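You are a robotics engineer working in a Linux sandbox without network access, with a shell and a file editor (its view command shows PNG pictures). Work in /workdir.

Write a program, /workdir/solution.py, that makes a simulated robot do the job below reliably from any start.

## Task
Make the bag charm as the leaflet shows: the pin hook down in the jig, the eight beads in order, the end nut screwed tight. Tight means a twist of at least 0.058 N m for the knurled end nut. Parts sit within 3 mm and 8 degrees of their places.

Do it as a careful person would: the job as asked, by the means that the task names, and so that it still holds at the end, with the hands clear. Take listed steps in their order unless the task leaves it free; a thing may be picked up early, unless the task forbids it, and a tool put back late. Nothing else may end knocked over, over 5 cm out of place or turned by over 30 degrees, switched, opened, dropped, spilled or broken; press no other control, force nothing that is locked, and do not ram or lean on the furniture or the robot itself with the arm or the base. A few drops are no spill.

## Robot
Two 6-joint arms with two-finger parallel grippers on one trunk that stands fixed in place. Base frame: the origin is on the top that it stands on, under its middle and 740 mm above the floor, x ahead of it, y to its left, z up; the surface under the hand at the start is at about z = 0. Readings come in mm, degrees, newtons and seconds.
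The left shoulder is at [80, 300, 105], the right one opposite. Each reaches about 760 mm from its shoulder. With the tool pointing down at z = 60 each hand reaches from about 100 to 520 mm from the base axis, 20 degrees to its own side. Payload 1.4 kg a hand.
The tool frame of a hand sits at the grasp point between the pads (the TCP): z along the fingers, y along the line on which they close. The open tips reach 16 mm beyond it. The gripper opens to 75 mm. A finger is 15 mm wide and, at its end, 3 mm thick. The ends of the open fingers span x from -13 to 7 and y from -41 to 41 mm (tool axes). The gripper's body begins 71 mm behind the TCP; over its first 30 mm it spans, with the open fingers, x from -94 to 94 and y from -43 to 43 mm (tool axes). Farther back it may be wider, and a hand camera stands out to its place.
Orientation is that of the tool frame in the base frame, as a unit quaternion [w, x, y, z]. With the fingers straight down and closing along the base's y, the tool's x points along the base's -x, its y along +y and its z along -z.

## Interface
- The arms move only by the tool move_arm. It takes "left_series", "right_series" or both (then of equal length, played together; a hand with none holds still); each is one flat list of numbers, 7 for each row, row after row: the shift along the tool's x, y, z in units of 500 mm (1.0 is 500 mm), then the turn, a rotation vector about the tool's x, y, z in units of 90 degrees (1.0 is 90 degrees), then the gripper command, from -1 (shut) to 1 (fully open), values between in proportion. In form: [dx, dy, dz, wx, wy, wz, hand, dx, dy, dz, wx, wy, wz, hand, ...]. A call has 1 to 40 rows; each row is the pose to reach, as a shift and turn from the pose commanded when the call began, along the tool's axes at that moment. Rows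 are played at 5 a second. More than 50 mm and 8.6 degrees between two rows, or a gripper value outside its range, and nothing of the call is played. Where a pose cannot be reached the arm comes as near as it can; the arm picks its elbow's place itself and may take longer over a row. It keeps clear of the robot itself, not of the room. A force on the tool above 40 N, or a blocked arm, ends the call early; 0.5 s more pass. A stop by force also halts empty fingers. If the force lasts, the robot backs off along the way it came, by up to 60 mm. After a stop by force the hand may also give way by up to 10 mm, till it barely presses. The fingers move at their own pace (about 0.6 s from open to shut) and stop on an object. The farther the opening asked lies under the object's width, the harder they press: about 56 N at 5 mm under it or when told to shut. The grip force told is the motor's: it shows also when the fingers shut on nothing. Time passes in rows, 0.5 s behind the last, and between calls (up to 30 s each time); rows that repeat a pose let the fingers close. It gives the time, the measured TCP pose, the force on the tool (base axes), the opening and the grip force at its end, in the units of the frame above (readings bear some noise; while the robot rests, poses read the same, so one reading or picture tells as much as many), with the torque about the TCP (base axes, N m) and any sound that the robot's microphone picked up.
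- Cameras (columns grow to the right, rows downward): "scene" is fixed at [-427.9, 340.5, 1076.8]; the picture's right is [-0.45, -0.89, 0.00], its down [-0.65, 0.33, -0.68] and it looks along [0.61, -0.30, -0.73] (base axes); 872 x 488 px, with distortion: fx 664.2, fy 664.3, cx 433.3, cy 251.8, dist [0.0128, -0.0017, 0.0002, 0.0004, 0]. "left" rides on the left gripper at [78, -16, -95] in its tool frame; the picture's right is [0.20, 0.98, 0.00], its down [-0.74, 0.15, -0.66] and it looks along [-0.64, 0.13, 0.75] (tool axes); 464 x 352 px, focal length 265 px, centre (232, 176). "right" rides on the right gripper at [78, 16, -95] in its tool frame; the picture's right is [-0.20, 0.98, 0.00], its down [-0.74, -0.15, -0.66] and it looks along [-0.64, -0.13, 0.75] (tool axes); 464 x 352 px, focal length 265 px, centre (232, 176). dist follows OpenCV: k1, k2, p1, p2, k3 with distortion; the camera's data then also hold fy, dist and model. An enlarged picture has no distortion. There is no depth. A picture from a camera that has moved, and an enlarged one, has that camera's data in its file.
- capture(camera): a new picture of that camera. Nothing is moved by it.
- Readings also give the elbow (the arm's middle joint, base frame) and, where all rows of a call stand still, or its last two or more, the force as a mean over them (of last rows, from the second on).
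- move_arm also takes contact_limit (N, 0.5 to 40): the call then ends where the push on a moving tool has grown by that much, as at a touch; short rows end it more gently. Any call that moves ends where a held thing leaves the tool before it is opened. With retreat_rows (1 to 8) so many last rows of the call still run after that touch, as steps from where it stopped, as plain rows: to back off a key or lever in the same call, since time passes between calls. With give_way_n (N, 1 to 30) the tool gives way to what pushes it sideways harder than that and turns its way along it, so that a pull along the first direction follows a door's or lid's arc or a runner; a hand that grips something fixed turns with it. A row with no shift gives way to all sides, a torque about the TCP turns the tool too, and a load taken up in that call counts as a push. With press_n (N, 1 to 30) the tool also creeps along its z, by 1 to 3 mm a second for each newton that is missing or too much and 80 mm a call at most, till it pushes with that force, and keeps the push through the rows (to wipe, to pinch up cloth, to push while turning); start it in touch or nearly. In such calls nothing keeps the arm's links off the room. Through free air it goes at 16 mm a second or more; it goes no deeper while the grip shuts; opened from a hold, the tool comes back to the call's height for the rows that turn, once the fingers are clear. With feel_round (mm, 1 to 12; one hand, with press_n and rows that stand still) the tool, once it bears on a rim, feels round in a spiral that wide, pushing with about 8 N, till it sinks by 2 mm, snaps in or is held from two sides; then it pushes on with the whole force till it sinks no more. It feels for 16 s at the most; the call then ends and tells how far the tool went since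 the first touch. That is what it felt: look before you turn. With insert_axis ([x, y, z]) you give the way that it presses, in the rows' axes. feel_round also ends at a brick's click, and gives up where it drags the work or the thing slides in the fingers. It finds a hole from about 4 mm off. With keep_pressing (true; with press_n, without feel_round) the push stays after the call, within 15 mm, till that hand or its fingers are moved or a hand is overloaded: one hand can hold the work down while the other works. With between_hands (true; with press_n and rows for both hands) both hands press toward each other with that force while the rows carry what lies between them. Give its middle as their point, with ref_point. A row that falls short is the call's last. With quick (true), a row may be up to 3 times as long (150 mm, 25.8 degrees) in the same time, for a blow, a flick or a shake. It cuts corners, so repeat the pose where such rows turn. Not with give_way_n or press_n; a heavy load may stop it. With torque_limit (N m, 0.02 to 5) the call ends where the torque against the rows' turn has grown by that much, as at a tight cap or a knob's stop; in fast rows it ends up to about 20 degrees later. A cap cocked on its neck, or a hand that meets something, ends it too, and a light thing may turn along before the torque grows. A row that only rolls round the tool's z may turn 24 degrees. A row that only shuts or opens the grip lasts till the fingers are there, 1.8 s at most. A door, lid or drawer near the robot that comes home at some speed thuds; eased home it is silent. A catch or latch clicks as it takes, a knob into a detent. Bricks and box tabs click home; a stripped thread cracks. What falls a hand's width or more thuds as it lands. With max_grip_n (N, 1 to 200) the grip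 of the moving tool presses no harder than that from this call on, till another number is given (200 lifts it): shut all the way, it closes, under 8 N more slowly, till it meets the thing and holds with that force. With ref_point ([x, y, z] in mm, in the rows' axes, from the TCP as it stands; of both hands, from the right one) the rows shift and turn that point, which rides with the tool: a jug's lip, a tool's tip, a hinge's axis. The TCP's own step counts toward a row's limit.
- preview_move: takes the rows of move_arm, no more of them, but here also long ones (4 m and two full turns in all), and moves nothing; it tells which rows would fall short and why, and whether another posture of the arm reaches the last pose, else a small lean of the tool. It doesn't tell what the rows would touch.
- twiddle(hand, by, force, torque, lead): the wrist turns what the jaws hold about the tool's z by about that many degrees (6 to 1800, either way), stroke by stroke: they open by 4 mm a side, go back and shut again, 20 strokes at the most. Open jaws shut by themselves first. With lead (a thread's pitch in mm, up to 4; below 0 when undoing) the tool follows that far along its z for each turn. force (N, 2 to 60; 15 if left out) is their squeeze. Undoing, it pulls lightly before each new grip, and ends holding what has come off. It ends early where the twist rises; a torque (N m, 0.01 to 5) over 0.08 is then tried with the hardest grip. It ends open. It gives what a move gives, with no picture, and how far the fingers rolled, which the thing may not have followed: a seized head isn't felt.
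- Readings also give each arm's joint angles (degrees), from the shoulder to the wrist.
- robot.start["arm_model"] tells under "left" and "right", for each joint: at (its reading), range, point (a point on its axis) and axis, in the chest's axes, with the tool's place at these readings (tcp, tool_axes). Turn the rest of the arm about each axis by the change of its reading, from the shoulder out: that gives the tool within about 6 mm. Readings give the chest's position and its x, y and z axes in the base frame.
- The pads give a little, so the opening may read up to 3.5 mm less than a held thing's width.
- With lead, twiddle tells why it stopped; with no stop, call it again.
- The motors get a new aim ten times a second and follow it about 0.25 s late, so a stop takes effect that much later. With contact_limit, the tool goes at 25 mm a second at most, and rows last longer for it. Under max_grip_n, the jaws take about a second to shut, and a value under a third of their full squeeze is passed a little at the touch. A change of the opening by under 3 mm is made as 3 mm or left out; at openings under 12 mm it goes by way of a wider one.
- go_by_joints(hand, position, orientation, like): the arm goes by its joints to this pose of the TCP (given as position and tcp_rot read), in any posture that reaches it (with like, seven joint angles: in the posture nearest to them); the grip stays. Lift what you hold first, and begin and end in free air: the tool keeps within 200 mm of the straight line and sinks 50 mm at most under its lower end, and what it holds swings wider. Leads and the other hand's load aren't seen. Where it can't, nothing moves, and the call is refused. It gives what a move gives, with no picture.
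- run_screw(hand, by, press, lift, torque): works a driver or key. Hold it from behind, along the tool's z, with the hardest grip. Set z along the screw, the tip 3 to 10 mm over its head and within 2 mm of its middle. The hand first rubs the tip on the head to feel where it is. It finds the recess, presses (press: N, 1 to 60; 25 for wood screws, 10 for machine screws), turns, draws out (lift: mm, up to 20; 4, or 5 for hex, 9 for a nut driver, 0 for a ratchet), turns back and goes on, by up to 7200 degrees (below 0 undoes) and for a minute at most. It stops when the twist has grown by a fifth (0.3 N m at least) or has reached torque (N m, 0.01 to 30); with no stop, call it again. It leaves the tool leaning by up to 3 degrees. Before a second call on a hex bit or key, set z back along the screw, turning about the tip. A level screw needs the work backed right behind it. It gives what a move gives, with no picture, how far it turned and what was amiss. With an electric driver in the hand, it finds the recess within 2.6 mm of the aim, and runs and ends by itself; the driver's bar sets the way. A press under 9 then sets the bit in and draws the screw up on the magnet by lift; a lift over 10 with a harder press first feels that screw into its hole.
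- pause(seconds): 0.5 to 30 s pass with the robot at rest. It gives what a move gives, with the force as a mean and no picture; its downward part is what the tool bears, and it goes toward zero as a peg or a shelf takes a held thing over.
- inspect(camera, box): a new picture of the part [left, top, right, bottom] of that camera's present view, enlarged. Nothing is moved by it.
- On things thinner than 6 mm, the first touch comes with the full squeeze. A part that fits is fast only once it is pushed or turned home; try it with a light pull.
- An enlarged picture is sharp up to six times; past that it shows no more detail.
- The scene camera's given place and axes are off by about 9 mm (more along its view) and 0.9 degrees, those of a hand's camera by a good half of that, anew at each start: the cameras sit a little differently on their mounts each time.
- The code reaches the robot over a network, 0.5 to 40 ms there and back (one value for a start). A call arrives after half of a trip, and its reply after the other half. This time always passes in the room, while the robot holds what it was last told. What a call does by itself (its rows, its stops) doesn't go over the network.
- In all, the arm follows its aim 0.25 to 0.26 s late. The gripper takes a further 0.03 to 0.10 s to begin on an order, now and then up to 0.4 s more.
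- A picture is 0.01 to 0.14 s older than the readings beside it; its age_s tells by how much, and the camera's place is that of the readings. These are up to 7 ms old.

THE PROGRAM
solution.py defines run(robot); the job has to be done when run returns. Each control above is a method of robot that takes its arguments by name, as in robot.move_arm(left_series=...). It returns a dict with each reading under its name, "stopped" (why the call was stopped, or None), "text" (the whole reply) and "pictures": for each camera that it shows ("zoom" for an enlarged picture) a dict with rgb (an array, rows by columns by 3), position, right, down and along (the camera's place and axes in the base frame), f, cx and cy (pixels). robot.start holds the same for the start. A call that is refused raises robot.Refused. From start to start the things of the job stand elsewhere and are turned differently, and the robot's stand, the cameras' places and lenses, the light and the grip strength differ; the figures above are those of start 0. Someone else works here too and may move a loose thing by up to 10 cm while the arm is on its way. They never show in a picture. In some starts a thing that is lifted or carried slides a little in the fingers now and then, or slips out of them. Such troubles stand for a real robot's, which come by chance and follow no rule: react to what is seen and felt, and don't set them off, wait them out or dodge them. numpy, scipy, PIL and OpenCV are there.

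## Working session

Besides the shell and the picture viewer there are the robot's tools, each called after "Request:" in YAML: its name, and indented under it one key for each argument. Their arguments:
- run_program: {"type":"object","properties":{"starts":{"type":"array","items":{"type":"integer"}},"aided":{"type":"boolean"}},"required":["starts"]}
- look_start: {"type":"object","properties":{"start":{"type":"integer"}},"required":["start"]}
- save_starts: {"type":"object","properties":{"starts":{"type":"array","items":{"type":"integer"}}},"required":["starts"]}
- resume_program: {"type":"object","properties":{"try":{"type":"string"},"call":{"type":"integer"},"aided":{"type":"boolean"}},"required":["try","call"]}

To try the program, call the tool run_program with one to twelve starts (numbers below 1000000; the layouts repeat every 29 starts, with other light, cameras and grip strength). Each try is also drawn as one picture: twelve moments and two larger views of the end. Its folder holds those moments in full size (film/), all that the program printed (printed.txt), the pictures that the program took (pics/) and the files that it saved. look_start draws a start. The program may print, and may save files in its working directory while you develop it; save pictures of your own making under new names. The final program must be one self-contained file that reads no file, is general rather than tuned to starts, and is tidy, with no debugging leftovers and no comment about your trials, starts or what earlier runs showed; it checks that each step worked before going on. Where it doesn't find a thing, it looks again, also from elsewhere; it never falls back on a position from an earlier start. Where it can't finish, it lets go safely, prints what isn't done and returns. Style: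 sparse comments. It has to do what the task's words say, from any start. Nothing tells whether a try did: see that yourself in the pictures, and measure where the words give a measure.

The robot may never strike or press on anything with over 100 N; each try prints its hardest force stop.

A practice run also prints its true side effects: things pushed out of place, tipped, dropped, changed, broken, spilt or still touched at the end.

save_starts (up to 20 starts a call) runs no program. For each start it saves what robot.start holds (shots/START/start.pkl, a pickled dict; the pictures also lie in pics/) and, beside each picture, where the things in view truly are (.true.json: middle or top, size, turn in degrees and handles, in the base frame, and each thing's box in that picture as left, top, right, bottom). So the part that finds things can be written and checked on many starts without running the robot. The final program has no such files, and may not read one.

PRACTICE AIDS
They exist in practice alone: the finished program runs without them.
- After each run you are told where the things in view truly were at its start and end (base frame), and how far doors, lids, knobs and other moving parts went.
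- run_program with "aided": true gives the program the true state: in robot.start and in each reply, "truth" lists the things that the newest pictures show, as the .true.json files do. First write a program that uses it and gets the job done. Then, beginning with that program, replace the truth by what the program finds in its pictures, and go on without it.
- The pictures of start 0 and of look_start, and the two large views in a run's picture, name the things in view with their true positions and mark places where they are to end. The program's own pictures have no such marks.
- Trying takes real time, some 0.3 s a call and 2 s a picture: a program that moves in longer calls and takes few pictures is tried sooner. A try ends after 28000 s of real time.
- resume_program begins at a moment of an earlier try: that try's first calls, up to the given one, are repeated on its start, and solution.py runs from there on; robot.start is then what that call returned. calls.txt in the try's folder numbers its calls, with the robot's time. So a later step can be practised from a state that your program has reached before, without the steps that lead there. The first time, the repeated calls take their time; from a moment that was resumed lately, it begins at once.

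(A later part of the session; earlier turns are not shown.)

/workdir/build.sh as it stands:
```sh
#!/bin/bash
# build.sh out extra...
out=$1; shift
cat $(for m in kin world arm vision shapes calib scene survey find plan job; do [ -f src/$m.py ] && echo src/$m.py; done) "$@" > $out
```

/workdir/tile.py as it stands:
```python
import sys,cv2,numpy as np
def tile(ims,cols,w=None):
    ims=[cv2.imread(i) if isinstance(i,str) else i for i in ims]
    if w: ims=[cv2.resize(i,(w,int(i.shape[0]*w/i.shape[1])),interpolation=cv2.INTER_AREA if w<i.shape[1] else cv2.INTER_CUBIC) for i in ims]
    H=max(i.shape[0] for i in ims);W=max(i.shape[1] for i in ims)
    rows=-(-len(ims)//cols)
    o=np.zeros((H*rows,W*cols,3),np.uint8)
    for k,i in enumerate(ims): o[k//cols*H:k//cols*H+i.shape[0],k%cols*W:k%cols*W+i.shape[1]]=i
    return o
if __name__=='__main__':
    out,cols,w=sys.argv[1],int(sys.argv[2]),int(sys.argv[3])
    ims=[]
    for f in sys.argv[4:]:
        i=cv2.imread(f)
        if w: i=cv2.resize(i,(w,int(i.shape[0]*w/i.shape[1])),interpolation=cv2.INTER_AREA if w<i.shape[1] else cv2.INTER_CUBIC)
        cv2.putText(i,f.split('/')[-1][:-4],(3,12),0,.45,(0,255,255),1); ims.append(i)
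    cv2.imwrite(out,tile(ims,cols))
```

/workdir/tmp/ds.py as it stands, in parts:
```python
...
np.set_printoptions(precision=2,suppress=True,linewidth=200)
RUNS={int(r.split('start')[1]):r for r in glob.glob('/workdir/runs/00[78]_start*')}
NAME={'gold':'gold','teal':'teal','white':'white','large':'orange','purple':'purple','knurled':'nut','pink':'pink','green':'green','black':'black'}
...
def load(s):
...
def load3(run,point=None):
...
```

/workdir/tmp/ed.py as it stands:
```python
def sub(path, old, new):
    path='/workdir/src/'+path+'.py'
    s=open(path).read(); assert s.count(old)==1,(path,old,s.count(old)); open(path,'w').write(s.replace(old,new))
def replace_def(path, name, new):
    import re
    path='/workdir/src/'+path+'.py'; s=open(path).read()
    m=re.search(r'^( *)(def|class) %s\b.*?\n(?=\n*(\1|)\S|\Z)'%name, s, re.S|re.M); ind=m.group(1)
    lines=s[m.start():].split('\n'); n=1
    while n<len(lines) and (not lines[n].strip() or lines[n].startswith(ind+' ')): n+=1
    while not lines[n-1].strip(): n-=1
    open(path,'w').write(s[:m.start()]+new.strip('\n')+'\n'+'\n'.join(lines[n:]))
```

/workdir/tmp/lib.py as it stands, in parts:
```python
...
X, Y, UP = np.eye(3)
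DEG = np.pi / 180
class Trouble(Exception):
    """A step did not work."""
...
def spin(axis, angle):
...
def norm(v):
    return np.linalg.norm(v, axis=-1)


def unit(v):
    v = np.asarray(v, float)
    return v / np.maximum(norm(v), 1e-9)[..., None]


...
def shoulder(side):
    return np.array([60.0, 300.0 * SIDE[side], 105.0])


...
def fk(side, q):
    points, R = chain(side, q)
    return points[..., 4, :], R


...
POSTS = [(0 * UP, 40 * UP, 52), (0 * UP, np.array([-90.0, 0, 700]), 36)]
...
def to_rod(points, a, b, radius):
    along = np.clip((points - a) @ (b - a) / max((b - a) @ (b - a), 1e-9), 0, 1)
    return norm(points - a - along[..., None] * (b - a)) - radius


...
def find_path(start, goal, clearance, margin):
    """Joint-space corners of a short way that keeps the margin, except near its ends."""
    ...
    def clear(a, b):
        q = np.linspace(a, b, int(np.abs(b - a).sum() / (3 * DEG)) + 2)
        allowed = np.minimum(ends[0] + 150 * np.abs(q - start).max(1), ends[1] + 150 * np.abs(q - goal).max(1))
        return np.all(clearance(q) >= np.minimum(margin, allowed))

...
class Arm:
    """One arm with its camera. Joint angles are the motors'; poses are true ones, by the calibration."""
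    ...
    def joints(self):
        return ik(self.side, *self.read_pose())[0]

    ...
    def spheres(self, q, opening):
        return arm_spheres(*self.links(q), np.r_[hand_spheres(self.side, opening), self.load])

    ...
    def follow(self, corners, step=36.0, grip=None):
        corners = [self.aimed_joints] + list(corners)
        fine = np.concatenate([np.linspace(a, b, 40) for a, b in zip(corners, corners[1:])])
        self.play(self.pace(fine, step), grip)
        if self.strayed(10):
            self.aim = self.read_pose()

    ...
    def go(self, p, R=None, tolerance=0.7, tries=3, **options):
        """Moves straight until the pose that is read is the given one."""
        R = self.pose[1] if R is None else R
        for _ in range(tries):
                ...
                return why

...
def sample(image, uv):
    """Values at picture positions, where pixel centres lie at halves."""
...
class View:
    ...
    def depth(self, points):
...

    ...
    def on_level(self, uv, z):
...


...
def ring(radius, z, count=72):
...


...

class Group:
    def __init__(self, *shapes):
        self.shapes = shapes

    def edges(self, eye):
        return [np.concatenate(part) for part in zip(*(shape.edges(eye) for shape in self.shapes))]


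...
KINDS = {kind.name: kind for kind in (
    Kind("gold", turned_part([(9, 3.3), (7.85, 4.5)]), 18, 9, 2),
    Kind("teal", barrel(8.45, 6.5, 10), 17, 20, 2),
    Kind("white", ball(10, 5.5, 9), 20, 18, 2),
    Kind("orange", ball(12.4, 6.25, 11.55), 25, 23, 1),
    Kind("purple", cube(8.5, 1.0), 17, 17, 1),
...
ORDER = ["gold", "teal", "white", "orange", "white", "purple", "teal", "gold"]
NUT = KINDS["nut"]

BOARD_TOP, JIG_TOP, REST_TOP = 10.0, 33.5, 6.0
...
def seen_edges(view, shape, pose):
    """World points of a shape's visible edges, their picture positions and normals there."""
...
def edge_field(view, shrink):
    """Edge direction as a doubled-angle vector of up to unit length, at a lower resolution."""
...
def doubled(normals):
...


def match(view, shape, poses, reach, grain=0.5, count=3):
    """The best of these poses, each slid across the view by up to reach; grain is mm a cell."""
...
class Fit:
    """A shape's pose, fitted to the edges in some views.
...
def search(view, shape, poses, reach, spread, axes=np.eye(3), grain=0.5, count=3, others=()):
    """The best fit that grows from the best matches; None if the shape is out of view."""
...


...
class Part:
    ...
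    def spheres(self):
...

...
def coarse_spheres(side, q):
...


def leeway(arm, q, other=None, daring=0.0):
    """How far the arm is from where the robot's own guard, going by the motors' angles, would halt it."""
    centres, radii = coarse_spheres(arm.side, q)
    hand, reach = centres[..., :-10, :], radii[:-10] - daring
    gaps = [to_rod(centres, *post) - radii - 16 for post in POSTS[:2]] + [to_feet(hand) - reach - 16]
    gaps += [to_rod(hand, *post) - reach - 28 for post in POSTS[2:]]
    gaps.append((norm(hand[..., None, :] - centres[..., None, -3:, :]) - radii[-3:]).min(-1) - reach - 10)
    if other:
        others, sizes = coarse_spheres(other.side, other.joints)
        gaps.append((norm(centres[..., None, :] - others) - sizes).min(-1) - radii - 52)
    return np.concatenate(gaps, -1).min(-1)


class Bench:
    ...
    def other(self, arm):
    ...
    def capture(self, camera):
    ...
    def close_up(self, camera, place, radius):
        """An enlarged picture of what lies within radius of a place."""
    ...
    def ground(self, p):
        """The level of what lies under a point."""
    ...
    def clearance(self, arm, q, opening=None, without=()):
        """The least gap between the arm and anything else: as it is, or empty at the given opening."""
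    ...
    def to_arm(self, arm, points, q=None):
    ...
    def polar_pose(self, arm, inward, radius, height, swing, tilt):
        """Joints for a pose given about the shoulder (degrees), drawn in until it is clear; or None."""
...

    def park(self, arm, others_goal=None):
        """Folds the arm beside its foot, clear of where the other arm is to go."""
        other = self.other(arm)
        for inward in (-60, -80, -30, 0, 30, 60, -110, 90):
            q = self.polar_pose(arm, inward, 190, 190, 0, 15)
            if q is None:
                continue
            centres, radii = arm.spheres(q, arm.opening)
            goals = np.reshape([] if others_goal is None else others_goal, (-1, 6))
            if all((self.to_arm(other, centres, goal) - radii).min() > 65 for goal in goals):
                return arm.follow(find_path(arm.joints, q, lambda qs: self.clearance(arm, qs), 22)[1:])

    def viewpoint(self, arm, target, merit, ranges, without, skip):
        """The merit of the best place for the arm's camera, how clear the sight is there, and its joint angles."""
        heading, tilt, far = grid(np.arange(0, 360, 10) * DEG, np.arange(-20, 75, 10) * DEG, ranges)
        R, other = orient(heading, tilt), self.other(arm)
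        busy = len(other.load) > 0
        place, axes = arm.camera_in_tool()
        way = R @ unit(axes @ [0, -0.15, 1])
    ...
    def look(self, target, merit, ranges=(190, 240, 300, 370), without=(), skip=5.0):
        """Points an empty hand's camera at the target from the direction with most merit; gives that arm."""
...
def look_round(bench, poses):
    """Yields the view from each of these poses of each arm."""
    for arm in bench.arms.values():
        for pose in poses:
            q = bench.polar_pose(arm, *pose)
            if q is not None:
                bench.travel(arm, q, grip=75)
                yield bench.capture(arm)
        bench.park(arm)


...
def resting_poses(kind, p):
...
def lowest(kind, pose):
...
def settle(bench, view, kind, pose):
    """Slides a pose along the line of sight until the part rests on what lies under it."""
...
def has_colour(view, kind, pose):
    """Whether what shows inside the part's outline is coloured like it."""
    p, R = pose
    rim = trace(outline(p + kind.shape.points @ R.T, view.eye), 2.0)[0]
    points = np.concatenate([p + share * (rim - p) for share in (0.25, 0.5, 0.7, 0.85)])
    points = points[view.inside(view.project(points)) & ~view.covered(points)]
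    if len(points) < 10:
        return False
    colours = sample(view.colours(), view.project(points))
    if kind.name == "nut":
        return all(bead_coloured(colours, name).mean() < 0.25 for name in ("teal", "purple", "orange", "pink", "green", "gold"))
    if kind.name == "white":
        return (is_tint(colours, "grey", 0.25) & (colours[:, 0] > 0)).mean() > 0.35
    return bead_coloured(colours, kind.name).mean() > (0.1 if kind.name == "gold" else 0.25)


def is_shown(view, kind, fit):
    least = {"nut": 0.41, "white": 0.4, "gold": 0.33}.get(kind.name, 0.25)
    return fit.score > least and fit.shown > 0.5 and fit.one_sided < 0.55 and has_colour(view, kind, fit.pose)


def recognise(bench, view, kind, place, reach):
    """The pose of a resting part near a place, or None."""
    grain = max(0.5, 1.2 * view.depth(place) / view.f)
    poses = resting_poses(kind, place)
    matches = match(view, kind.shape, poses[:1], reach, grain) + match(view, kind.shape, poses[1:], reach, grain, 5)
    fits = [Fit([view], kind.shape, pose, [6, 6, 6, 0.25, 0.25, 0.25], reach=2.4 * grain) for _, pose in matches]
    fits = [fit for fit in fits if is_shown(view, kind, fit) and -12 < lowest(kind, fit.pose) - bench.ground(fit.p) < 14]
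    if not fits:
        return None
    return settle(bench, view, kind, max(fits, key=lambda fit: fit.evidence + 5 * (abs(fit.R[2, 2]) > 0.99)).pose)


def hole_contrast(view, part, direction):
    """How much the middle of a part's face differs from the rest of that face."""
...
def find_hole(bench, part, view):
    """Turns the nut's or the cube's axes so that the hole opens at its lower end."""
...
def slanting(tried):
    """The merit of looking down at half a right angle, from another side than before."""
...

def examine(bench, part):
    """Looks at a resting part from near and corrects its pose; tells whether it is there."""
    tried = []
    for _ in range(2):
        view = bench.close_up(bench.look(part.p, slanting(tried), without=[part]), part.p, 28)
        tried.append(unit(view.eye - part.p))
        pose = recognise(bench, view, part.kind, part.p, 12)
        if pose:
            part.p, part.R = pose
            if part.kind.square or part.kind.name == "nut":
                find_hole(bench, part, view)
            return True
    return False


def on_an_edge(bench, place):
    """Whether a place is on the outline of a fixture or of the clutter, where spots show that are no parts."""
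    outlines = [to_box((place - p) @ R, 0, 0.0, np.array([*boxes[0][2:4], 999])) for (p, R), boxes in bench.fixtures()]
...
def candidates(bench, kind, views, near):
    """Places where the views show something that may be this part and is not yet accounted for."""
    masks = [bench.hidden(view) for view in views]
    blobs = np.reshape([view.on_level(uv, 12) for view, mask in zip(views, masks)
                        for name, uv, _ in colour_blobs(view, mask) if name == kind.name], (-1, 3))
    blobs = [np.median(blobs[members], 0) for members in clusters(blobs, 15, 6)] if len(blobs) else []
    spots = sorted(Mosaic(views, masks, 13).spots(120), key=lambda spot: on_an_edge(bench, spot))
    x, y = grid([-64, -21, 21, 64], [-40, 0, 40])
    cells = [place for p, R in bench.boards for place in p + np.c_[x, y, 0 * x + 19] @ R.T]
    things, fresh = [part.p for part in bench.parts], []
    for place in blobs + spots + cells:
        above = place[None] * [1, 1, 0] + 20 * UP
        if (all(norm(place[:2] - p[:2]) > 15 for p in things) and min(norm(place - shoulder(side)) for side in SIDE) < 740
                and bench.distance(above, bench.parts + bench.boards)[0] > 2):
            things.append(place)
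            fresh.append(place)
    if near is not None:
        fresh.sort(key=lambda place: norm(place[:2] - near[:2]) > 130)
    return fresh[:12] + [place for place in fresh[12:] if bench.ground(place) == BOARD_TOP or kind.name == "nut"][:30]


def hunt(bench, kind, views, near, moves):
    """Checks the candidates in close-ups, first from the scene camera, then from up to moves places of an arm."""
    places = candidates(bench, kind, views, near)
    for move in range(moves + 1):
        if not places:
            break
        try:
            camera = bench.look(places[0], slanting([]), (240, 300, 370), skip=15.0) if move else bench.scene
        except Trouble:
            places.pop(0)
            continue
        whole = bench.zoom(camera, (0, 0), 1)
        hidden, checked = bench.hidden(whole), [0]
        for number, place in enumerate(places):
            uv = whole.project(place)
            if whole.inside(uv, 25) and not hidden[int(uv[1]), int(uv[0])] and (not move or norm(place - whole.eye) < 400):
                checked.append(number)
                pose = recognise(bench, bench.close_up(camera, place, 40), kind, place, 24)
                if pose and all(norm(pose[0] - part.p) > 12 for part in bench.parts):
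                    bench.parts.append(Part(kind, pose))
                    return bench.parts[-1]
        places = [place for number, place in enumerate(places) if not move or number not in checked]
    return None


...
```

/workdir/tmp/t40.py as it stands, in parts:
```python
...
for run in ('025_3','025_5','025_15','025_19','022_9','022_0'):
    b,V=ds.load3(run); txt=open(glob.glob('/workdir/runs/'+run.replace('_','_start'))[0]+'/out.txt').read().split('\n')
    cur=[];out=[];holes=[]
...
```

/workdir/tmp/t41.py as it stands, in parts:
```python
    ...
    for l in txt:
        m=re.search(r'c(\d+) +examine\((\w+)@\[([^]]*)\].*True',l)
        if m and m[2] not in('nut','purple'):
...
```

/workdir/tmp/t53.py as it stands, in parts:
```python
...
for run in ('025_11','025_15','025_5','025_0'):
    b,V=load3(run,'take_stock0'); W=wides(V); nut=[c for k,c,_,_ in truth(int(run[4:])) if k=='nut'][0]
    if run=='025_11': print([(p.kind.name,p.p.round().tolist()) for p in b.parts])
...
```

View /workdir/tmp/o.png

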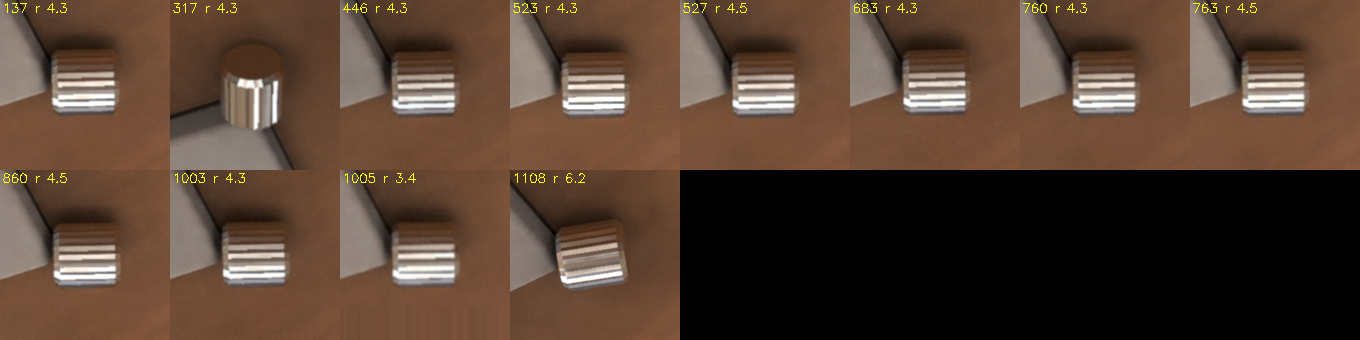

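```bash
cd /workdir/tmp; export OMP_NUM_THREADS=1 OPENBLAS_NUM_THREADS=1; cat > t43.py <<'E'
import ds,re,glob,sys,json
from lib import *
np.set_printoptions(precision=2,suppress=True,linewidth=200)
def truth(s):
    T=json.load(open(glob.glob(f'/workdir/shots/{s}/pics/*scene.true.json')[0])); T=T[[k for k in T if isinstance(T[k],list)][0]]
    return [t for t in T if 'knurl' in t['name']][0]
ribs=[(np.array([p,p*[1,1,-1]]),None) for p in ring(7.5,5,24)]
class Ribs:
    def __init__(s): s.points=np.concatenate([ring(7.5,z,36) for z in np.linspace(-5,5,6)])
    def edges(s,eye):
        f=np.sum(unit(eye-s.points)*unit(s.points*[1,1,0]),-1)>0.35
        return s.points[f],np.tile(UP,(f.sum(),1))
RIBS=Ribs(); KN=Group(NUT.shape,RIBS)
def knurling(view,pose):
    _,uv,n,_=seen_edges(view,RIBS,pose)
    return np.sum(sample(edge_field(view,1),uv)*doubled(n))/(len(uv)+10) if len(uv) else 0
for run in sys.argv[1:]:
    b,V=ds.load3(run); t=truth(run.split('_')[1]); c=np.array(t['centre'],float); seen=[]; neg=[]
    ax=spin(2,t['yaw']*DEG)@X
    for v in V:
        if v.tag not in('hunt','examine') : continue
        place=v.on_level(v.size/2,10); key=np.r_[place,v.eye]
        if any(norm(key-k)<8 for k in seen): continue
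        seen.append(key); pos=norm((place-c)[:2])<26
        grain=max(0.5,1.2*v.depth(place)/v.f); poses=resting_poses(NUT,place)
        ms=match(v,NUT.shape,poses[:1],24,grain)+match(v,KN,poses[1:],24,grain,5)
        fits=[Fit([v],NUT.shape,p,[6,6,6,.25,.25,.25],reach=2.4*grain) for _,p in ms]
        fits=[f for f in fits if f.shown>.5 and -12<lowest(NUT,f.pose)-b.ground(f.p)<14 and has_colour(v,NUT,f.pose)]
        if not fits: continue
        f=max(fits,key=lambda f:f.score+0.4*knurling(v,f.pose)); k=knurling(v,f.pose)
        if pos: print(run,'POS',v.e['n'],v.camera.side[0],'%.1f px s%.2f k%.2f os%.2f'%(v.f/v.depth(place),f.score,k,f.one_sided),(f.p-c).round(0),f.R[:,2])
        else: neg.append((round(f.score+0.4*k,2),round(f.score,2),round(k,2),round(f.one_sided,2),v.e['n']))
        v.fields.clear()
    print(run,'NEG',len(neg),[tuple(map(float,n)) for n in sorted(neg)[::-1][:8]], 'true',t['yaw'],t['tilt'])
E
timeout 560 python t43.py 025_15 & timeout 560 python t43.py 025_11 025_3 025_19 022_9 025_0; wait
```

```text
Traceback (most recent call last):
  File "/workdir/tmp/t43.py", line 30, in <module>
    f=max(fits,key=lambda f:f.score+0.4*knurling(v,f.pose)); k=knurling(v,f.pose)
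  File "/workdir/tmp/t43.py", line 30, in <lambda>
    f=max(fits,key=lambda f:f.score+0.4*knurling(v,f.pose)); k=knurling(v,f.pose)
                                        ~~~~~~~~^^^^^^^^^^
  File "/workdir/tmp/t43.py", line 15, in knurling
    _,uv,n,_=seen_edges(view,RIBS,pose)
             ~~~~~~~~~~^^^^^^^^^^^^^^^^
  File "/workdir/tmp/lib.py", line 869, in seen_edges
    keep = view.inside(uv, 3) & ~view.covered(points)
                                 ~~~~~~~~~~~~^^^^^^^^
  File "/workdir/tmp/lib.py", line 477, in covered
    if norm(pose[0] - points[0]) < norm(self.eye - points[0]) + 50:
                      ~~~~~~^^^
IndexError: index 0 is out of bounds for axis 0 with size 0
Traceback (most recent call last):
  File "/workdir/tmp/t43.py", line 30, in <module>
    f=max(fits,key=lambda f:f.score+0.4*knurling(v,f.pose)); k=knurling(v,f.pose)
  File "/workdir/tmp/t43.py", line 30, in <lambda>
    f=max(fits,key=lambda f:f.score+0.4*knurling(v,f.pose)); k=knurling(v,f.pose)
                                        ~~~~~~~~^^^^^^^^^^
  File "/workdir/tmp/t43.py", line 15, in knurling
    _,uv,n,_=seen_edges(view,RIBS,pose)
             ~~~~~~~~~~^^^^^^^^^^^^^^^^
  File "/workdir/tmp/lib.py", line 869, in seen_edges
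    keep = view.inside(uv, 3) & ~view.covered(points)
                                 ~~~~~~~~~~~~^^^^^^^^
  File "/workdir/tmp/lib.py", line 477, in covered
    if norm(pose[0] - points[0]) < norm(self.eye - points[0]) + 50:
                      ~~~~~~^^^
IndexError: index 0 is out of bounds for axis 0 with size 0
```

```bash
cd /workdir/tmp; export OMP_NUM_THREADS=1 OPENBLAS_NUM_THREADS=1; sed -n 1,75p ../src/vision.py; sed -i 's/        f=np.sum(unit(eye-s.points)\*unit(s.points\*\[1,1,0\]),-1)>0.35/        f=np.sum(unit(eye-s.points)*unit(s.points*[1,1,0]),-1); f=f>=min(0.35,f.max())/' t43.py; (timeout 560 python t43.py 025_15 & timeout 560 python t43.py 025_11 025_3 025_19 022_9 025_0; wait) 2>&1 | cut -c1-330
```

```text
# ---------------------------------------------------------------- pictures

# log(red / green) and log(blue / green), less those of the table top
TINTS = {"table": (0, 0), "grey": (-0.29, 0.26), "wood": (-0.12, -0.17), "gold": (-0.05, -0.5),
         "orange": (0.41, -0.33), "teal": (-1.1, 0.31), "purple": (0.14, 0.97), "pink": (0.1, 0.41),
         "green": (-0.79, -0.2)}


def log_colours(rgb):
    """Brightness and two colour ratios, as logarithms."""
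    r, g, b = np.moveaxis(np.log(np.asarray(rgb, np.float32) + 4), -1, 0)
    return np.stack([(r + g + b) / 3, r - g, b - g], -1)


def table_colour(rgb):
    colours = log_colours(cv2.blur(rgb, (3, 3))[::2, ::2]).reshape(-1, 3)
    middle = np.array([4.55, 0.37, -0.35])
    for spread in (0.2, 0.12, 0.08):
        near = (norm(colours[:, 1:] - middle[1:]) < spread) & (colours[:, 0] > 3.8)
        if near.mean() < 0.04:
            return None
        middle = np.median(colours[near], 0)
    return middle


def sample(image, uv):
    """Values at picture positions, where pixel centres lie at halves."""
    at = (np.reshape(uv, (-1, 2)) - 0.5).astype(np.float32)
    rows = -(-len(at) // 1000)
    padded = np.resize(at, (rows, 1000, 2))
    values = cv2.remap(image, padded, None, cv2.INTER_LINEAR, borderMode=cv2.BORDER_REPLICATE)
    return values.reshape(rows * 1000, -1)[:len(at)].reshape(np.shape(uv)[:-1] + image.shape[2:])


class FixedCamera:
    USUAL, SPREAD = np.zeros(6), np.r_[7.0, 7.0, 16.0, [0.8 * DEG] * 3]
    side, joints = "scene", np.zeros(6)

    def __init__(self, picture):
        self.errors = np.zeros(6)
        self.given = np.array(picture["position"]), picture_axes(picture)

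    def picture_joints(self, picture):
        return self.joints

    def camera_pose(self, joints, errors=None):
        errors = self.errors if errors is None else errors
        batch = np.shape(joints)[:-1]
        return (np.broadcast_to(self.given[0] + self.given[1] @ errors[:3], batch + (3,)),
                np.broadcast_to(self.given[1] @ turn(errors[3:]), batch + (3, 3)))


class View:
    """A picture, with the pose of its camera by the present calibration."""

    def __init__(self, camera, picture, table):
        self.camera, self.table = camera, table
        self.rgb = np.ascontiguousarray(picture["rgb"])
        self.f, self.centre = picture["f"], np.array([picture["cx"], picture["cy"]])
        self.size = np.array(self.rgb.shape[1::-1])
        self.joints = camera.picture_joints(picture)
        self.hands, self.fields = [], {}
        self.update()

    def update(self):
        self.eye, self.axes = self.camera.camera_pose(self.joints)
        self.tools = [(arm.pose_at(q), opening) for arm, q, opening in self.hands]

    def slide(self, by):
        self.eye = self.eye + by
        self.tools = [((p + by * (hand[0] is self.camera), R), opening)
                      for hand, ((p, R), opening) in zip(self.hands, self.tools)]

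025_15 POS 137 r 4.3 px s0.39 k0.67 os0.29 [ 2. -2.  1.] [0.68 0.74 0.  ]
025_15 POS 141 r 4.3 px s0.31 k0.72 os0.45 [-3.  3. -6.] [0.69 0.72 0.04]
025_15 POS 317 r 4.3 px s0.40 k0.63 os0.29 [ 1.  1. -1.] [0.67 0.74 0.01]
025_15 POS 1107 r 4.3 px s0.45 k0.60 os0.27 [-1.  1. -1.] [0.67 0.74 0.  ]
025_15 POS 1108 r 6.3 px s0.46 k0.55 os0.19 [-0.  1. -1.] [0.7  0.72 0.03]
025_15 POS 1109 r 6.3 px s0.48 k0.63 os0.23 [ 1.  1. -0.] [0.67 0.74 0.01]
025_15 NEG 205 [(0.51, 0.3, 0.52, 0.27, 105.0), (0.44, 0.29, 0.38, 0.39, 883.0), (0.41, 0.2, 0.52, 0.18, 778.0), (0.38, 0.35, 0.08, 0.42, 191.0), (0.37, 0.33, 0.09, 0.32, 623.0), (0.37, 0.13, 0.59, 0.78, 316.0), (0.36, 0.41, -0.1, 0.68, 791.0), (0.36, 0.36, 0.02, 0.44, 217.0)] true 138.0 90
025_11 POS 93 s 3.8 px s0.39 k-0.07 os0.10 [-0.  2.  6.] [0.09 0.03 1.  ]
025_11 NEG 35 [(0.41, 0.36, 0.14, 0.46, 108.0), (0.35, 0.35, -0.0, 0.48, 94.0), (0.35, 0.32, 0.07, 0.27, 118.0), (0.35, 0.22, 0.33, 0.71, 109.0), (0.33, 0.27, 0.15, 0.09, 88.0), (0.31, 0.31, 0.01, 0.05, 98.0), (0.31, 0.3, 0.03, 0.42, 126.0), (0.31, 0.29, 0.03, 0.31, 104.0)] true -79.0 0
025_3 POS 93 s 4.4 px s0.62 k0.04 os0.14 [ 7.  1. -6.] [ 0. -0.  1.]
025_3 POS 342 r 6.3 px s0.53 k0.06 os0.04 [ 5. -1.  1.] [-0.02  0.02  1.  ]
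025_3 NEG 33 [(0.42, 0.37, 0.14, 0.32, 130.0), (0.41, 0.38, 0.07, 0.38, 214.0), (0.39, 0.31, 0.2, 0.13, 213.0), (0.33, 0.33, -0.01, 0.38, 114.0), (0.32, 0.24, 0.18, 0.32, 104.0), (0.31, 0.23, 0.2, 0.2, 328.0), (0.3, 0.37, -0.17, 0.25, 174.0), (0.29, 0.29, -0.01, 0.57, 123.0)] true 164.0 0
025_19 POS 130 r 4.3 px s0.57 k0.14 os0.12 [ 0.  3. -3.] [ 0. -0.  1.]
025_19 POS 170 r 4.3 px s0.61 k0.08 os0.07 [ 1.  2. -2.] [-0. -0.  1.]
025_19 POS 311 r 6.3 px s0.59 k0.06 os0.19 [ 1.  2. -2.] [-0. -0.  1.]
025_19 NEG 40 [(0.39, 0.36, 0.07, 0.39, 244.0), (0.38, 0.4, -0.04, 0.29, 139.0), (0.37, 0.33, 0.09, 0.43, 212.0), (0.32, 0.26, 0.15, 0.3, 186.0), (0.32, 0.21, 0.27, 0.22, 107.0), (0.31, 0.32, -0.02, 0.29, 121.0), (0.3, 0.33, -0.08, 0.09, 104.0), (0.3, 0.2, 0.27, 0.23, 105.0)] true 94.0 0
022_9 POS 117 r 4.3 px s0.67 k0.07 os0.08 [-0. -1. -2.] [-0.  0.  1.]
022_9 POS 257 r 6.3 px s0.59 k0.06 os0.15 [ 1. -2. -1.] [0.   0.01 1.  ]
022_9 NEG 29 [(0.4, 0.37, 0.08, 0.34, 151.0), (0.37, 0.35, 0.04, 0.47, 96.0), (0.34, 0.45, -0.26, 0.27, 240.0), (0.32, 0.25, 0.17, 0.4, 103.0), (0.3, 0.29, 0.04, 0.62, 173.0), (0.3, 0.25, 0.15, 0.26, 178.0), (0.3, 0.24, 0.15, 0.4, 97.0), (0.29, 0.29, 0.0, 0.52, 198.0)] true 41.0 0
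025_0 POS 148 r 4.3 px s0.58 k0.07 os0.04 [ 2. -0. -1.] [ 0.   -0.01  1.  ]
025_0 NEG 24 [(0.44, 0.49, -0.13, 0.73, 130.0), (0.42, 0.47, -0.12, 0.7, 141.0), (0.37, 0.26, 0.27, 0.61, 129.0), (0.36, 0.21, 0.37, 0.48, 133.0), (0.33, 0.28, 0.13, 0.44, 134.0), (0.33, 0.21, 0.3, 0.25, 140.0), (0.33, 0.18, 0.37, 0.6, 137.0), (0.32, 0.2, 0.3, 0.35, 125.0)] true 174.0 0
```

```bash
cd /workdir/tmp; export OMP_NUM_THREADS=1 OPENBLAS_NUM_THREADS=1; cat > t44.py <<'E'
import ds,re,glob,sys,json
from lib import *
np.set_printoptions(precision=1,suppress=True,linewidth=200)
b,V=ds.load3('025_5','thread8')
L,Rr=b.arms['left'],b.arms['right']
def setq(arm,q):
    p,R=fk(arm.side,q); x,y,z,w=Rotation.from_matrix(R).as_quat(); arm.reading=dict(arm.reading); arm.reading[arm.side+'_position']=p; arm.reading[arm.side+'_tcp_rot']=[w,x,y,z]; arm.aim=(p,R)
def fake(self,joints,grips=None,**k):
    print(self.side,'rows',len(joints),'from',self.joints/DEG,'to',joints[-1]/DEG)
    o=b.other(self)
    for i,q in enumerate(joints):
        c,r=coarse_spheres(self.side,q); c2,r2=coarse_spheres(o.side,o.joints); D=norm(c[:,None]-c2)-r[:,None]-r2; a,d=np.unravel_index(D.argmin(),D.shape)
        P=to_rod(c,*POSTS[2 if o.side=='left' else 3])-r
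        if D.min()<110: print('  row',i+1,'pair',a-len(c),d-len(c2),'gap %.0f'%D.min(),'post %.0f (%d)'%(P.min(),P.argmin()-len(c)),'leeway %.0f'%leeway(self,q,o),c[a],c2[d])
    setq(self,joints[-1])
Arm.play=fake
part=[p for p in b.parts if p.kind.name=='gold' and not p.placed][0]
b.look(part.p,slanting([]),without=[part])
v=V[223]; print([(a.side,q/DEG) for a,q,o in v.hands]); v=V[225]; print([(a.side,q/DEG) for a,q,o in v.hands])
setq(L,[q for a,q,o in v.hands if a is L][0]); fake(Rr,np.array([v.joints]))
E
python t44.py
```

```text
right rows 16 from [ 54.6  -4.3  91.1  56.6 -10.8 -10.7] to [81.5 44.  51.5 66.3 -3.5 -6.9]
  row 7 pair -47 -33 gap 103 post 248 (-46) leeway 47 [157.6  59.  270.9] [204.5 154.9 220.9]
  row 8 pair -47 -33 gap 83 post 215 (-46) leeway 31 [143.9  87.4 255.8] [204.5 154.9 220.9]
  row 9 pair -47 -33 gap 75 post 184 (-46) leeway 23 [127.5 113.4 239.2] [204.5 154.9 220.9]
  row 10 pair -33 -27 gap 79 post 156 (-46) leeway 16 [118.4 142.1 295.6] [215.5 187.  265.4]
  row 11 pair -27 -4 gap 62 post 125 (-47) leeway -2 [ 70.2 175.  324.4] [ 99.7 294.1 298.4]
  row 12 pair -27 -4 gap 41 post 102 (-47) leeway -11 [ 76.7 192.6 298.4] [ 99.7 294.1 298.4]
  row 13 pair -27 -4 gap 30 post 85 (-42) leeway -22 [ 98.3 206.2 269.3] [ 99.7 294.1 298.4]
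  row 14 pair -29 -29 gap 32 post 64 (-42) leeway -20 [145.7 160.9 177. ] [203.3 167.6 180.9]
  row 15 pair -31 -29 gap 22 post 49 (-32) leeway -30 [167.5 185.9 155.5] [203.3 167.6 180.9]
  row 16 pair -18 -29 gap 18 post 42 (-32) leeway -34 [154.3 164.6 173.4] [203.3 167.6 180.9]
[('left', array([ 58.8, -21.4, 105.4,  79.1,  -3.1,   1.7])), ('right', array([ 72.4,  41.2,  48.5,  78.6, -15.5, -44.7]))]
[('left', array([ 58.8, -21.4, 105.4,  79.1,  -3.1,   1.7])), ('right', array([ 75.6,  52.4,  54.1,  46.4, -30.3, -40.3]))]
right rows 1 from [81.5 44.  51.5 66.3 -3.5 -6.9] to [ 75.6  52.4  54.1  46.4 -30.3 -40.3]
  row 1 pair -25 -3 gap 30 post 20 (-32) leeway -22 [122.1 246.1 148.8] [ 55.4 292.4 178.8]
```

```bash
cd /workdir
cd tmp; export OMP_NUM_THREADS=1 OPENBLAS_NUM_THREADS=1; cat > t45.py <<'E'
import ds,re,glob,sys
from lib import *
np.set_printoptions(precision=2,suppress=True,linewidth=200)
for run,items in (('025_3',[(197,'white'),(201,'white'),(227,'orange'),(242,'orange'),(248,'orange'),(271,'orange'),(186,'teal'),(174,'gold')]),('025_5',[(198,'teal'),(140,'white'),(223,'gold')]),('022_0',[(337,'orange'),(366,'white')])):
    b,V=ds.load3(run)
    for n,name in items:
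        v=V[n]; kind=KINDS[name]; place=v.on_level(v.size/2,kind.height/2); poses=resting_poses(kind,place)
        ms=match(v,kind.shape,poses[:1],12,.5)+match(v,kind.shape,poses[1:],12,.5,5)
        fits=[Fit([v],kind.shape,p,[6,6,6,.25,.25,.25],reach=1.2) for _,p in ms]
        out=[]
        for f in fits:
            ray=unit(v.eye-f.p); face=f.R[:,2]*np.sign(f.R[:,2]@ray)
            out.append('z%.1f s%.2f e%.0f f%.1f h%.1f'%(abs(f.R[2,2]),f.score,f.evidence,face@ray,hole_contrast(v,Part(kind,f.pose),face)))
        print(n,name,' | '.join(out))
E
python t45.py; cd ..; python tmp/show.py w230 025_3 242 248 271 227 025_5 198 025_19 233
```

```text
197 white z1.0 s0.71 e67 f0.7 h0.9 | z0.8 s0.36 e10 f0.3 h0.1 | z0.0 s0.30 e0 f0.2 h-0.0 | z0.2 s0.30 e0 f0.1 h-0.1 | z0.3 s0.31 e1 f0.1 h-0.0 | z0.3 s0.51 e33 f0.5 h-0.1
201 white z1.0 s0.72 e69 f0.6 h0.8 | z0.5 s0.46 e25 f0.4 h-0.0 | z0.0 s0.24 e-6 f0.1 h-0.1 | z0.6 s0.30 e-0 f0.2 h-0.1 | z0.4 s0.29 e-1 f0.2 h-0.0 | z0.1 s0.24 e-9 f0.2 h-0.2
227 orange z1.0 s0.70 e78 f0.7 h1.4 | z0.7 s0.31 e2 f0.2 h0.0 | z0.0 s0.33 e4 f0.2 h0.0 | z0.3 s0.30 e0 f0.1 h-0.1 | z0.1 s0.32 e2 f0.1 h0.1 | z0.6 s0.45 e17 f0.1 h0.0
242 orange z1.0 s0.48 e35 f0.7 h0.5 | z0.7 s0.38 e15 f0.2 h-0.1 | z0.0 s0.33 e4 f0.1 h0.1 | z0.1 s0.75 e87 f0.6 h0.7 | z0.0 s0.30 e-0 f0.1 h0.1 | z0.2 s0.32 e3 f0.2 h-0.0
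248 orange z1.0 s0.33 e6 f0.8 h0.5 | z0.4 s0.31 e2 f0.2 h-0.0 | z0.3 s0.29 e-1 f0.2 h0.1 | z0.1 s0.28 e-2 f0.2 h0.0 | z0.7 s0.25 e-8 f0.2 h-0.0 | z0.6 s0.37 e8 f0.1 h-0.0
271 orange z1.0 s0.28 e-3 f0.7 h0.5 | z0.1 s0.65 e41 f0.2 h-0.0 | z0.1 s0.80 e57 f0.0 h-0.0 | z0.8 s0.28 e-3 f0.3 h-0.0 | z0.6 s0.32 e2 f0.1 h0.1 | z0.1 s0.77 e54 f0.1 h-0.0
186 teal z1.0 s0.78 e81 f0.7 h2.7 | z0.9 s0.26 e-6 f0.9 h2.8 | z0.0 s0.30 e0 f0.6 h-0.0 | z0.9 s0.33 e5 f0.5 h1.7 | z0.4 s0.24 e-10 f0.3 h0.1 | z0.3 s0.25 e-9 f0.9 h-0.0
174 gold z1.0 s0.77 e101 f0.7 h1.5 | z0.9 s0.27 e-6 f0.9 h1.6 | z0.9 s0.31 e2 f1.0 h-0.0 | z0.7 s0.28 e-3 f1.0 h-0.3 | z0.4 s0.33 e5 f0.9 h0.2 | z1.0 s0.27 e-6 f0.7 h1.6
198 teal z1.0 s0.19 e-19 f0.7 h0.2 | z0.0 s0.73 e73 f0.6 h0.7 | z0.0 s0.42 e20 f0.5 h0.7 | z0.9 s0.27 e-5 f0.7 h0.2 | z0.3 s0.29 e-1 f0.2 h0.0 | z0.9 s0.26 e-7 f0.9 h0.2
140 white z1.0 s0.74 e72 f0.7 h0.7 | z0.4 s0.24 e-9 f0.2 h0.0 | z0.1 s0.34 e4 f0.2 h0.0 | z0.3 s0.32 e3 f0.2 h-0.0 | z0.7 s0.37 e11 f0.3 h0.0 | z0.5 s0.55 e25 f0.2 h0.1
223 gold z1.0 s0.79 e107 f0.6 h2.0 | z1.0 s0.42 e26 f0.7 h2.0 | z1.0 s0.27 e-7 f0.7 h1.9 | z0.6 s0.29 e-2 f0.9 h0.5 | z1.0 s0.29 e-3 f0.7 h2.0 | z0.4 s0.27 e-6 f0.8 h1.0
337 orange z1.0 s0.69 e75 f0.7 h0.9 | z0.3 s0.27 e-5 f0.2 h0.0 | z0.0 s0.30 e0 f0.1 h0.0 | z0.7 s0.29 e-1 f0.2 h0.2 | z0.5 s0.50 e24 f0.2 h0.1 | z0.6 s0.37 e8 f0.0 h-0.0
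366 white z1.0 s0.73 e71 f0.7 h0.7 | z0.4 s0.32 e3 f0.3 h0.0 | z0.2 s0.30 e-0 f0.3 h-0.0 | z0.8 s0.31 e2 f0.3 h0.0 | z0.1 s0.34 e6 f0.2 h0.0 | z0.6 s0.52 e21 f0.1 h0.1
```

View /workdir/tmp/o.png

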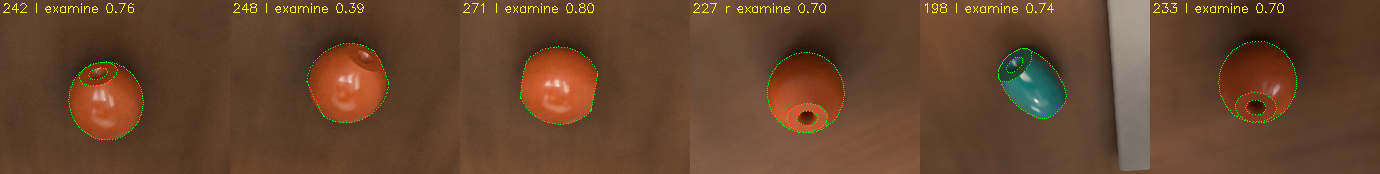

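```bash
cd /workdir; cat > tmp/e50.py <<'E'
from ed import *
# ---- knurling and surer examining
sub('shapes', '''class Group:
''', '''class Ribs:
    """Lines along the axis on the side of a cylinder that faces the eye."""

    def __init__(self, radius, half_height):
        self.points = np.concatenate([ring(radius, z, 36) for z in np.linspace(-half_height, half_height, 6)])

    def edges(self, eye):
        facing = np.sum(unit(eye - self.points) * unit(self.points * [1, 1, 0]), -1)
        points = self.points[facing >= min(0.35, facing.max())]
        return points, np.tile(UP, (len(points), 1))


class Group:
''')
sub('shapes', 'NUT = KINDS["nut"]\n', 'NUT, KNURL = KINDS["nut"], Ribs(7.5, 5.0)\n')
replace_def('find', 'is_shown', '''
def knurling(view, kind, pose):
    """How plainly the nut's ribs show at this pose, up to 1."""
    if kind is not NUT:
        return 0.0
    _, uv, normals, _ = seen_edges(view, KNURL, pose)
    return np.sum(sample(edge_field(view, 1), uv) * doubled(normals)) / (len(uv) + 10) if len(uv) else 0.0


def is_shown(view, kind, fit):
    least = 0.27 if knurling(view, kind, fit.pose) > 0.53 else {"nut": 0.41, "white": 0.4, "gold": 0.33}.get(kind.name, 0.25)
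    return fit.score > least and fit.shown > 0.5 and fit.one_sided < 0.55 and has_colour(view, kind, fit.pose)
''')
replace_def('find', 'recognise', '''
def recognise(bench, view, kind, place, reach, count=5):
    """The fit of a resting part near a place, or None; count poses are tried besides the upright one."""
    grain = max(0.5, 1.2 * view.depth(place) / view.f)
    poses, tipped = resting_poses(kind, place), Group(kind.shape, KNURL) if kind is NUT else kind.shape
    matches = match(view, kind.shape, poses[:1], reach, grain) + match(view, tipped, poses[1:], reach, grain, count)
    fits = [Fit([view], kind.shape, pose, [6, 6, 6, 0.25, 0.25, 0.25], reach=2.4 * grain) for _, pose in matches]
    fits = [fit for fit in fits if is_shown(view, kind, fit) and -12 < lowest(kind, fit.pose) - bench.ground(fit.p) < 14]
    if not fits:
        return None
    best = max(fits, key=lambda fit: fit.evidence + 5 * (abs(fit.R[2, 2]) > 0.99) + 50 * knurling(view, kind, fit.pose))
    best.p, best.R = settle(bench, view, kind, best.pose)
    return best
''')
replace_def('find', 'examine', '''
def examine(bench, part):
    """Looks at a resting part from near and corrects its pose; tells whether it is there."""
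    tried, found, one_way = [], [], part.kind.square or part.kind is NUT
    while len(tried) < 2 + bool(found) and all(fit.score < (0.4 if one_way else 0.58) for fit, _ in found):
        view = bench.close_up(bench.look(part.p, slanting(tried), without=[part]), part.p, 28)
        tried.append(unit(view.eye - part.p))
        fit = recognise(bench, view, part.kind, part.p, 12, 24)
        if fit:
            found.append((fit, view))
    if found:
        fit, view = max(found, key=lambda pair: pair[0].score)
        part.p, part.R = fit.pose
        if one_way:
            find_hole(bench, part, view)
    return bool(found)
''')
sub('find', '''                pose = recognise(bench, bench.close_up(camera, place, 40), kind, place, 24)
                if pose and all(norm(pose[0] - part.p) > 12 for part in bench.parts):
                    bench.parts.append(Part(kind, pose))
''', '''                fit = recognise(bench, bench.close_up(camera, place, 40), kind, place, 24)
                if fit and all(norm(fit.p - part.p) > 12 for part in bench.parts):
                    bench.parts.append(Part(kind, fit.pose))
''')
sub('find', 'if kind.name == "nut":\n        return all', 'if kind is NUT:\n        return all')
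sub('find', 'or kind.name == "nut"][:30]', 'or kind is NUT][:30]')
sub('survey', '''    for arm in bench.arms.values():
        for pose in poses:
''', '''    for arm in bench.arms.values():
        bench.park(bench.other(arm))
        for pose in poses:
''')
sub('survey', '''                yield bench.capture(arm)
        bench.park(arm)
''', '''                yield bench.capture(arm)
    bench.park(arm)
''')
# ---- the other arm's shoulder
sub('scene', '''    if other:
        others, sizes''', '''    column = shoulder(arm.side) * [1, -1, 1]
    gaps.append(to_rod(centres, column, column + 180 * UP, 40) - radii - 48)
    if other:
        others, sizes''')
replace_def('scene', 'park', '''
    def park(self, arm, others_goal=None):
        """Folds the arm beside its foot, or else stretches it away, clear of where the other arm is to go."""
        other = self.other(arm)
        goals = np.reshape([] if others_goal is None else others_goal, (-1, 6))
        for radius, inward in itertools.product((190, 370), (-60, -80, -30, 0, 30, 60, -110, 90)):
            q = self.polar_pose(arm, inward, radius, 190, 0, 15 if radius < 300 else 25)
            if q is None:
                continue
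            centres, radii = arm.spheres(q, arm.opening)
            if all((self.to_arm(other, centres, goal) - radii).min() > 65 for goal in goals):
                if np.abs(q - arm.joints).max() > 3 * DEG:
                    arm.follow(find_path(arm.joints, q, lambda qs: self.clearance(arm, qs), 22)[1:])
                return
        if len(goals) and leeway(other, goals, arm, self.daring).min() < min(-10, leeway(other, goals, None, self.daring).min()):
            other.refused.append(goals[-1])
            raise Trouble("the arms are in each other's way")
''')
E
PYTHONPATH=tmp python tmp/e50.py; export OMP_NUM_THREADS=1 OPENBLAS_NUM_THREADS=1; ./build.sh tmp/lib.py; cd tmp; cat > t46.py <<'E'
import ds,time
from lib import *
np.set_printoptions(precision=2,suppress=True,linewidth=200)
for run in ('025_3','025_5','025_15','025_19','022_9','022_0'):
    b,V=ds.load3(run,'take_stock0'); import re,glob
    txt=open(glob.glob('/workdir/runs/'+run.replace('_','_start'))[0]+'/out.txt').read().split('\n'); out=[]
    for l in txt:
        m=re.search(r'c(\d+) +examine\((\w+)@\[([^]]*)\].*True',l)
        if m:
            vs=[v for v in V if v.tag=='examine' and v.e['call']<=int(m[1])]
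            v=vs[-1]; t=time.time(); f=recognise(b,v,KINDS[m[2]],np.array(m[3].split(),float),12,24)
            out.append('%s%d'%(m[2][0],v.e['n'])+(' z%.1f s%.2f'%(abs(f.R[2,2]),f.score) if f else '?'))
    print(run,' | '.join(out),'%.1fs'%(time.time()-t))
E
python t46.py
```

```text
025_3 g174 z1.0 s0.77 | t186 z1.0 s0.78 | w197 z1.0 s0.72 | w201 z1.0 s0.72 | w214 z1.0 s0.76 | o227 z1.0 s0.70 | o242 z0.0 s0.76 | o248 z0.0 s0.74 | o271 z0.0 s0.80 | w284 z1.0 s0.76 | p299 z1.0 s0.55 | t315 z1.0 s0.83 | g328 z1.0 s0.71 | n342 z1.0 s0.69 0.5s
025_5 g115 z1.0 s0.74 | t127 z1.0 s0.67 | w140 z1.0 s0.74 | o151 z1.0 s0.71 | w164 z1.0 s0.71 | p177 z1.0 s0.45 | t198 z0.0 s0.74 | g223 z1.0 s0.79 | g228 z1.0 s0.79 | g233 z1.0 s0.79 | g238 z1.0 s0.79 | g242 z1.0 s0.79 0.5s
025_15 g166 z1.0 s0.73 | t180 z1.0 s0.79 | w191 z1.0 s0.73 | o204 z1.0 s0.76 | w217 z1.0 s0.77 | p232 z1.0 s0.48 | t252 z1.0 s0.73 | g265 z1.0 s0.76 | n1109 z0.0 s0.47 0.4s
025_19 g187 z1.0 s0.83 | t199 z1.0 s0.75 | w212 z1.0 s0.79 | o223 z1.0 s0.71 | o233 z1.0 s0.70 | w244 z1.0 s0.80 | p257 z1.0 s0.58 | t288 z1.0 s0.77 | g297 z1.0 s0.79 | n311 z1.0 s0.59 0.4s
022_9 g132 z1.0 s0.77 | t142 z1.0 s0.79 | w151 z1.0 s0.79 | o162 z1.0 s0.74 | o185 z1.0 s0.74 | w198 z1.0 s0.75 | p209 z1.0 s0.47 | t226 z1.0 s0.71 | g247 z1.0 s0.78 | n257 z1.0 s0.58 0.4s
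022_0 g292 z1.0 s0.83 | t306 z1.0 s0.68 | w317 z1.0 s0.73 | o337 z1.0 s0.69 | w366 z1.0 s0.73 | p379 z1.0 s0.49 | t396 z1.0 s0.73 | g415 z1.0 s0.77 | n595 z1.0 s0.62 0.6s
```

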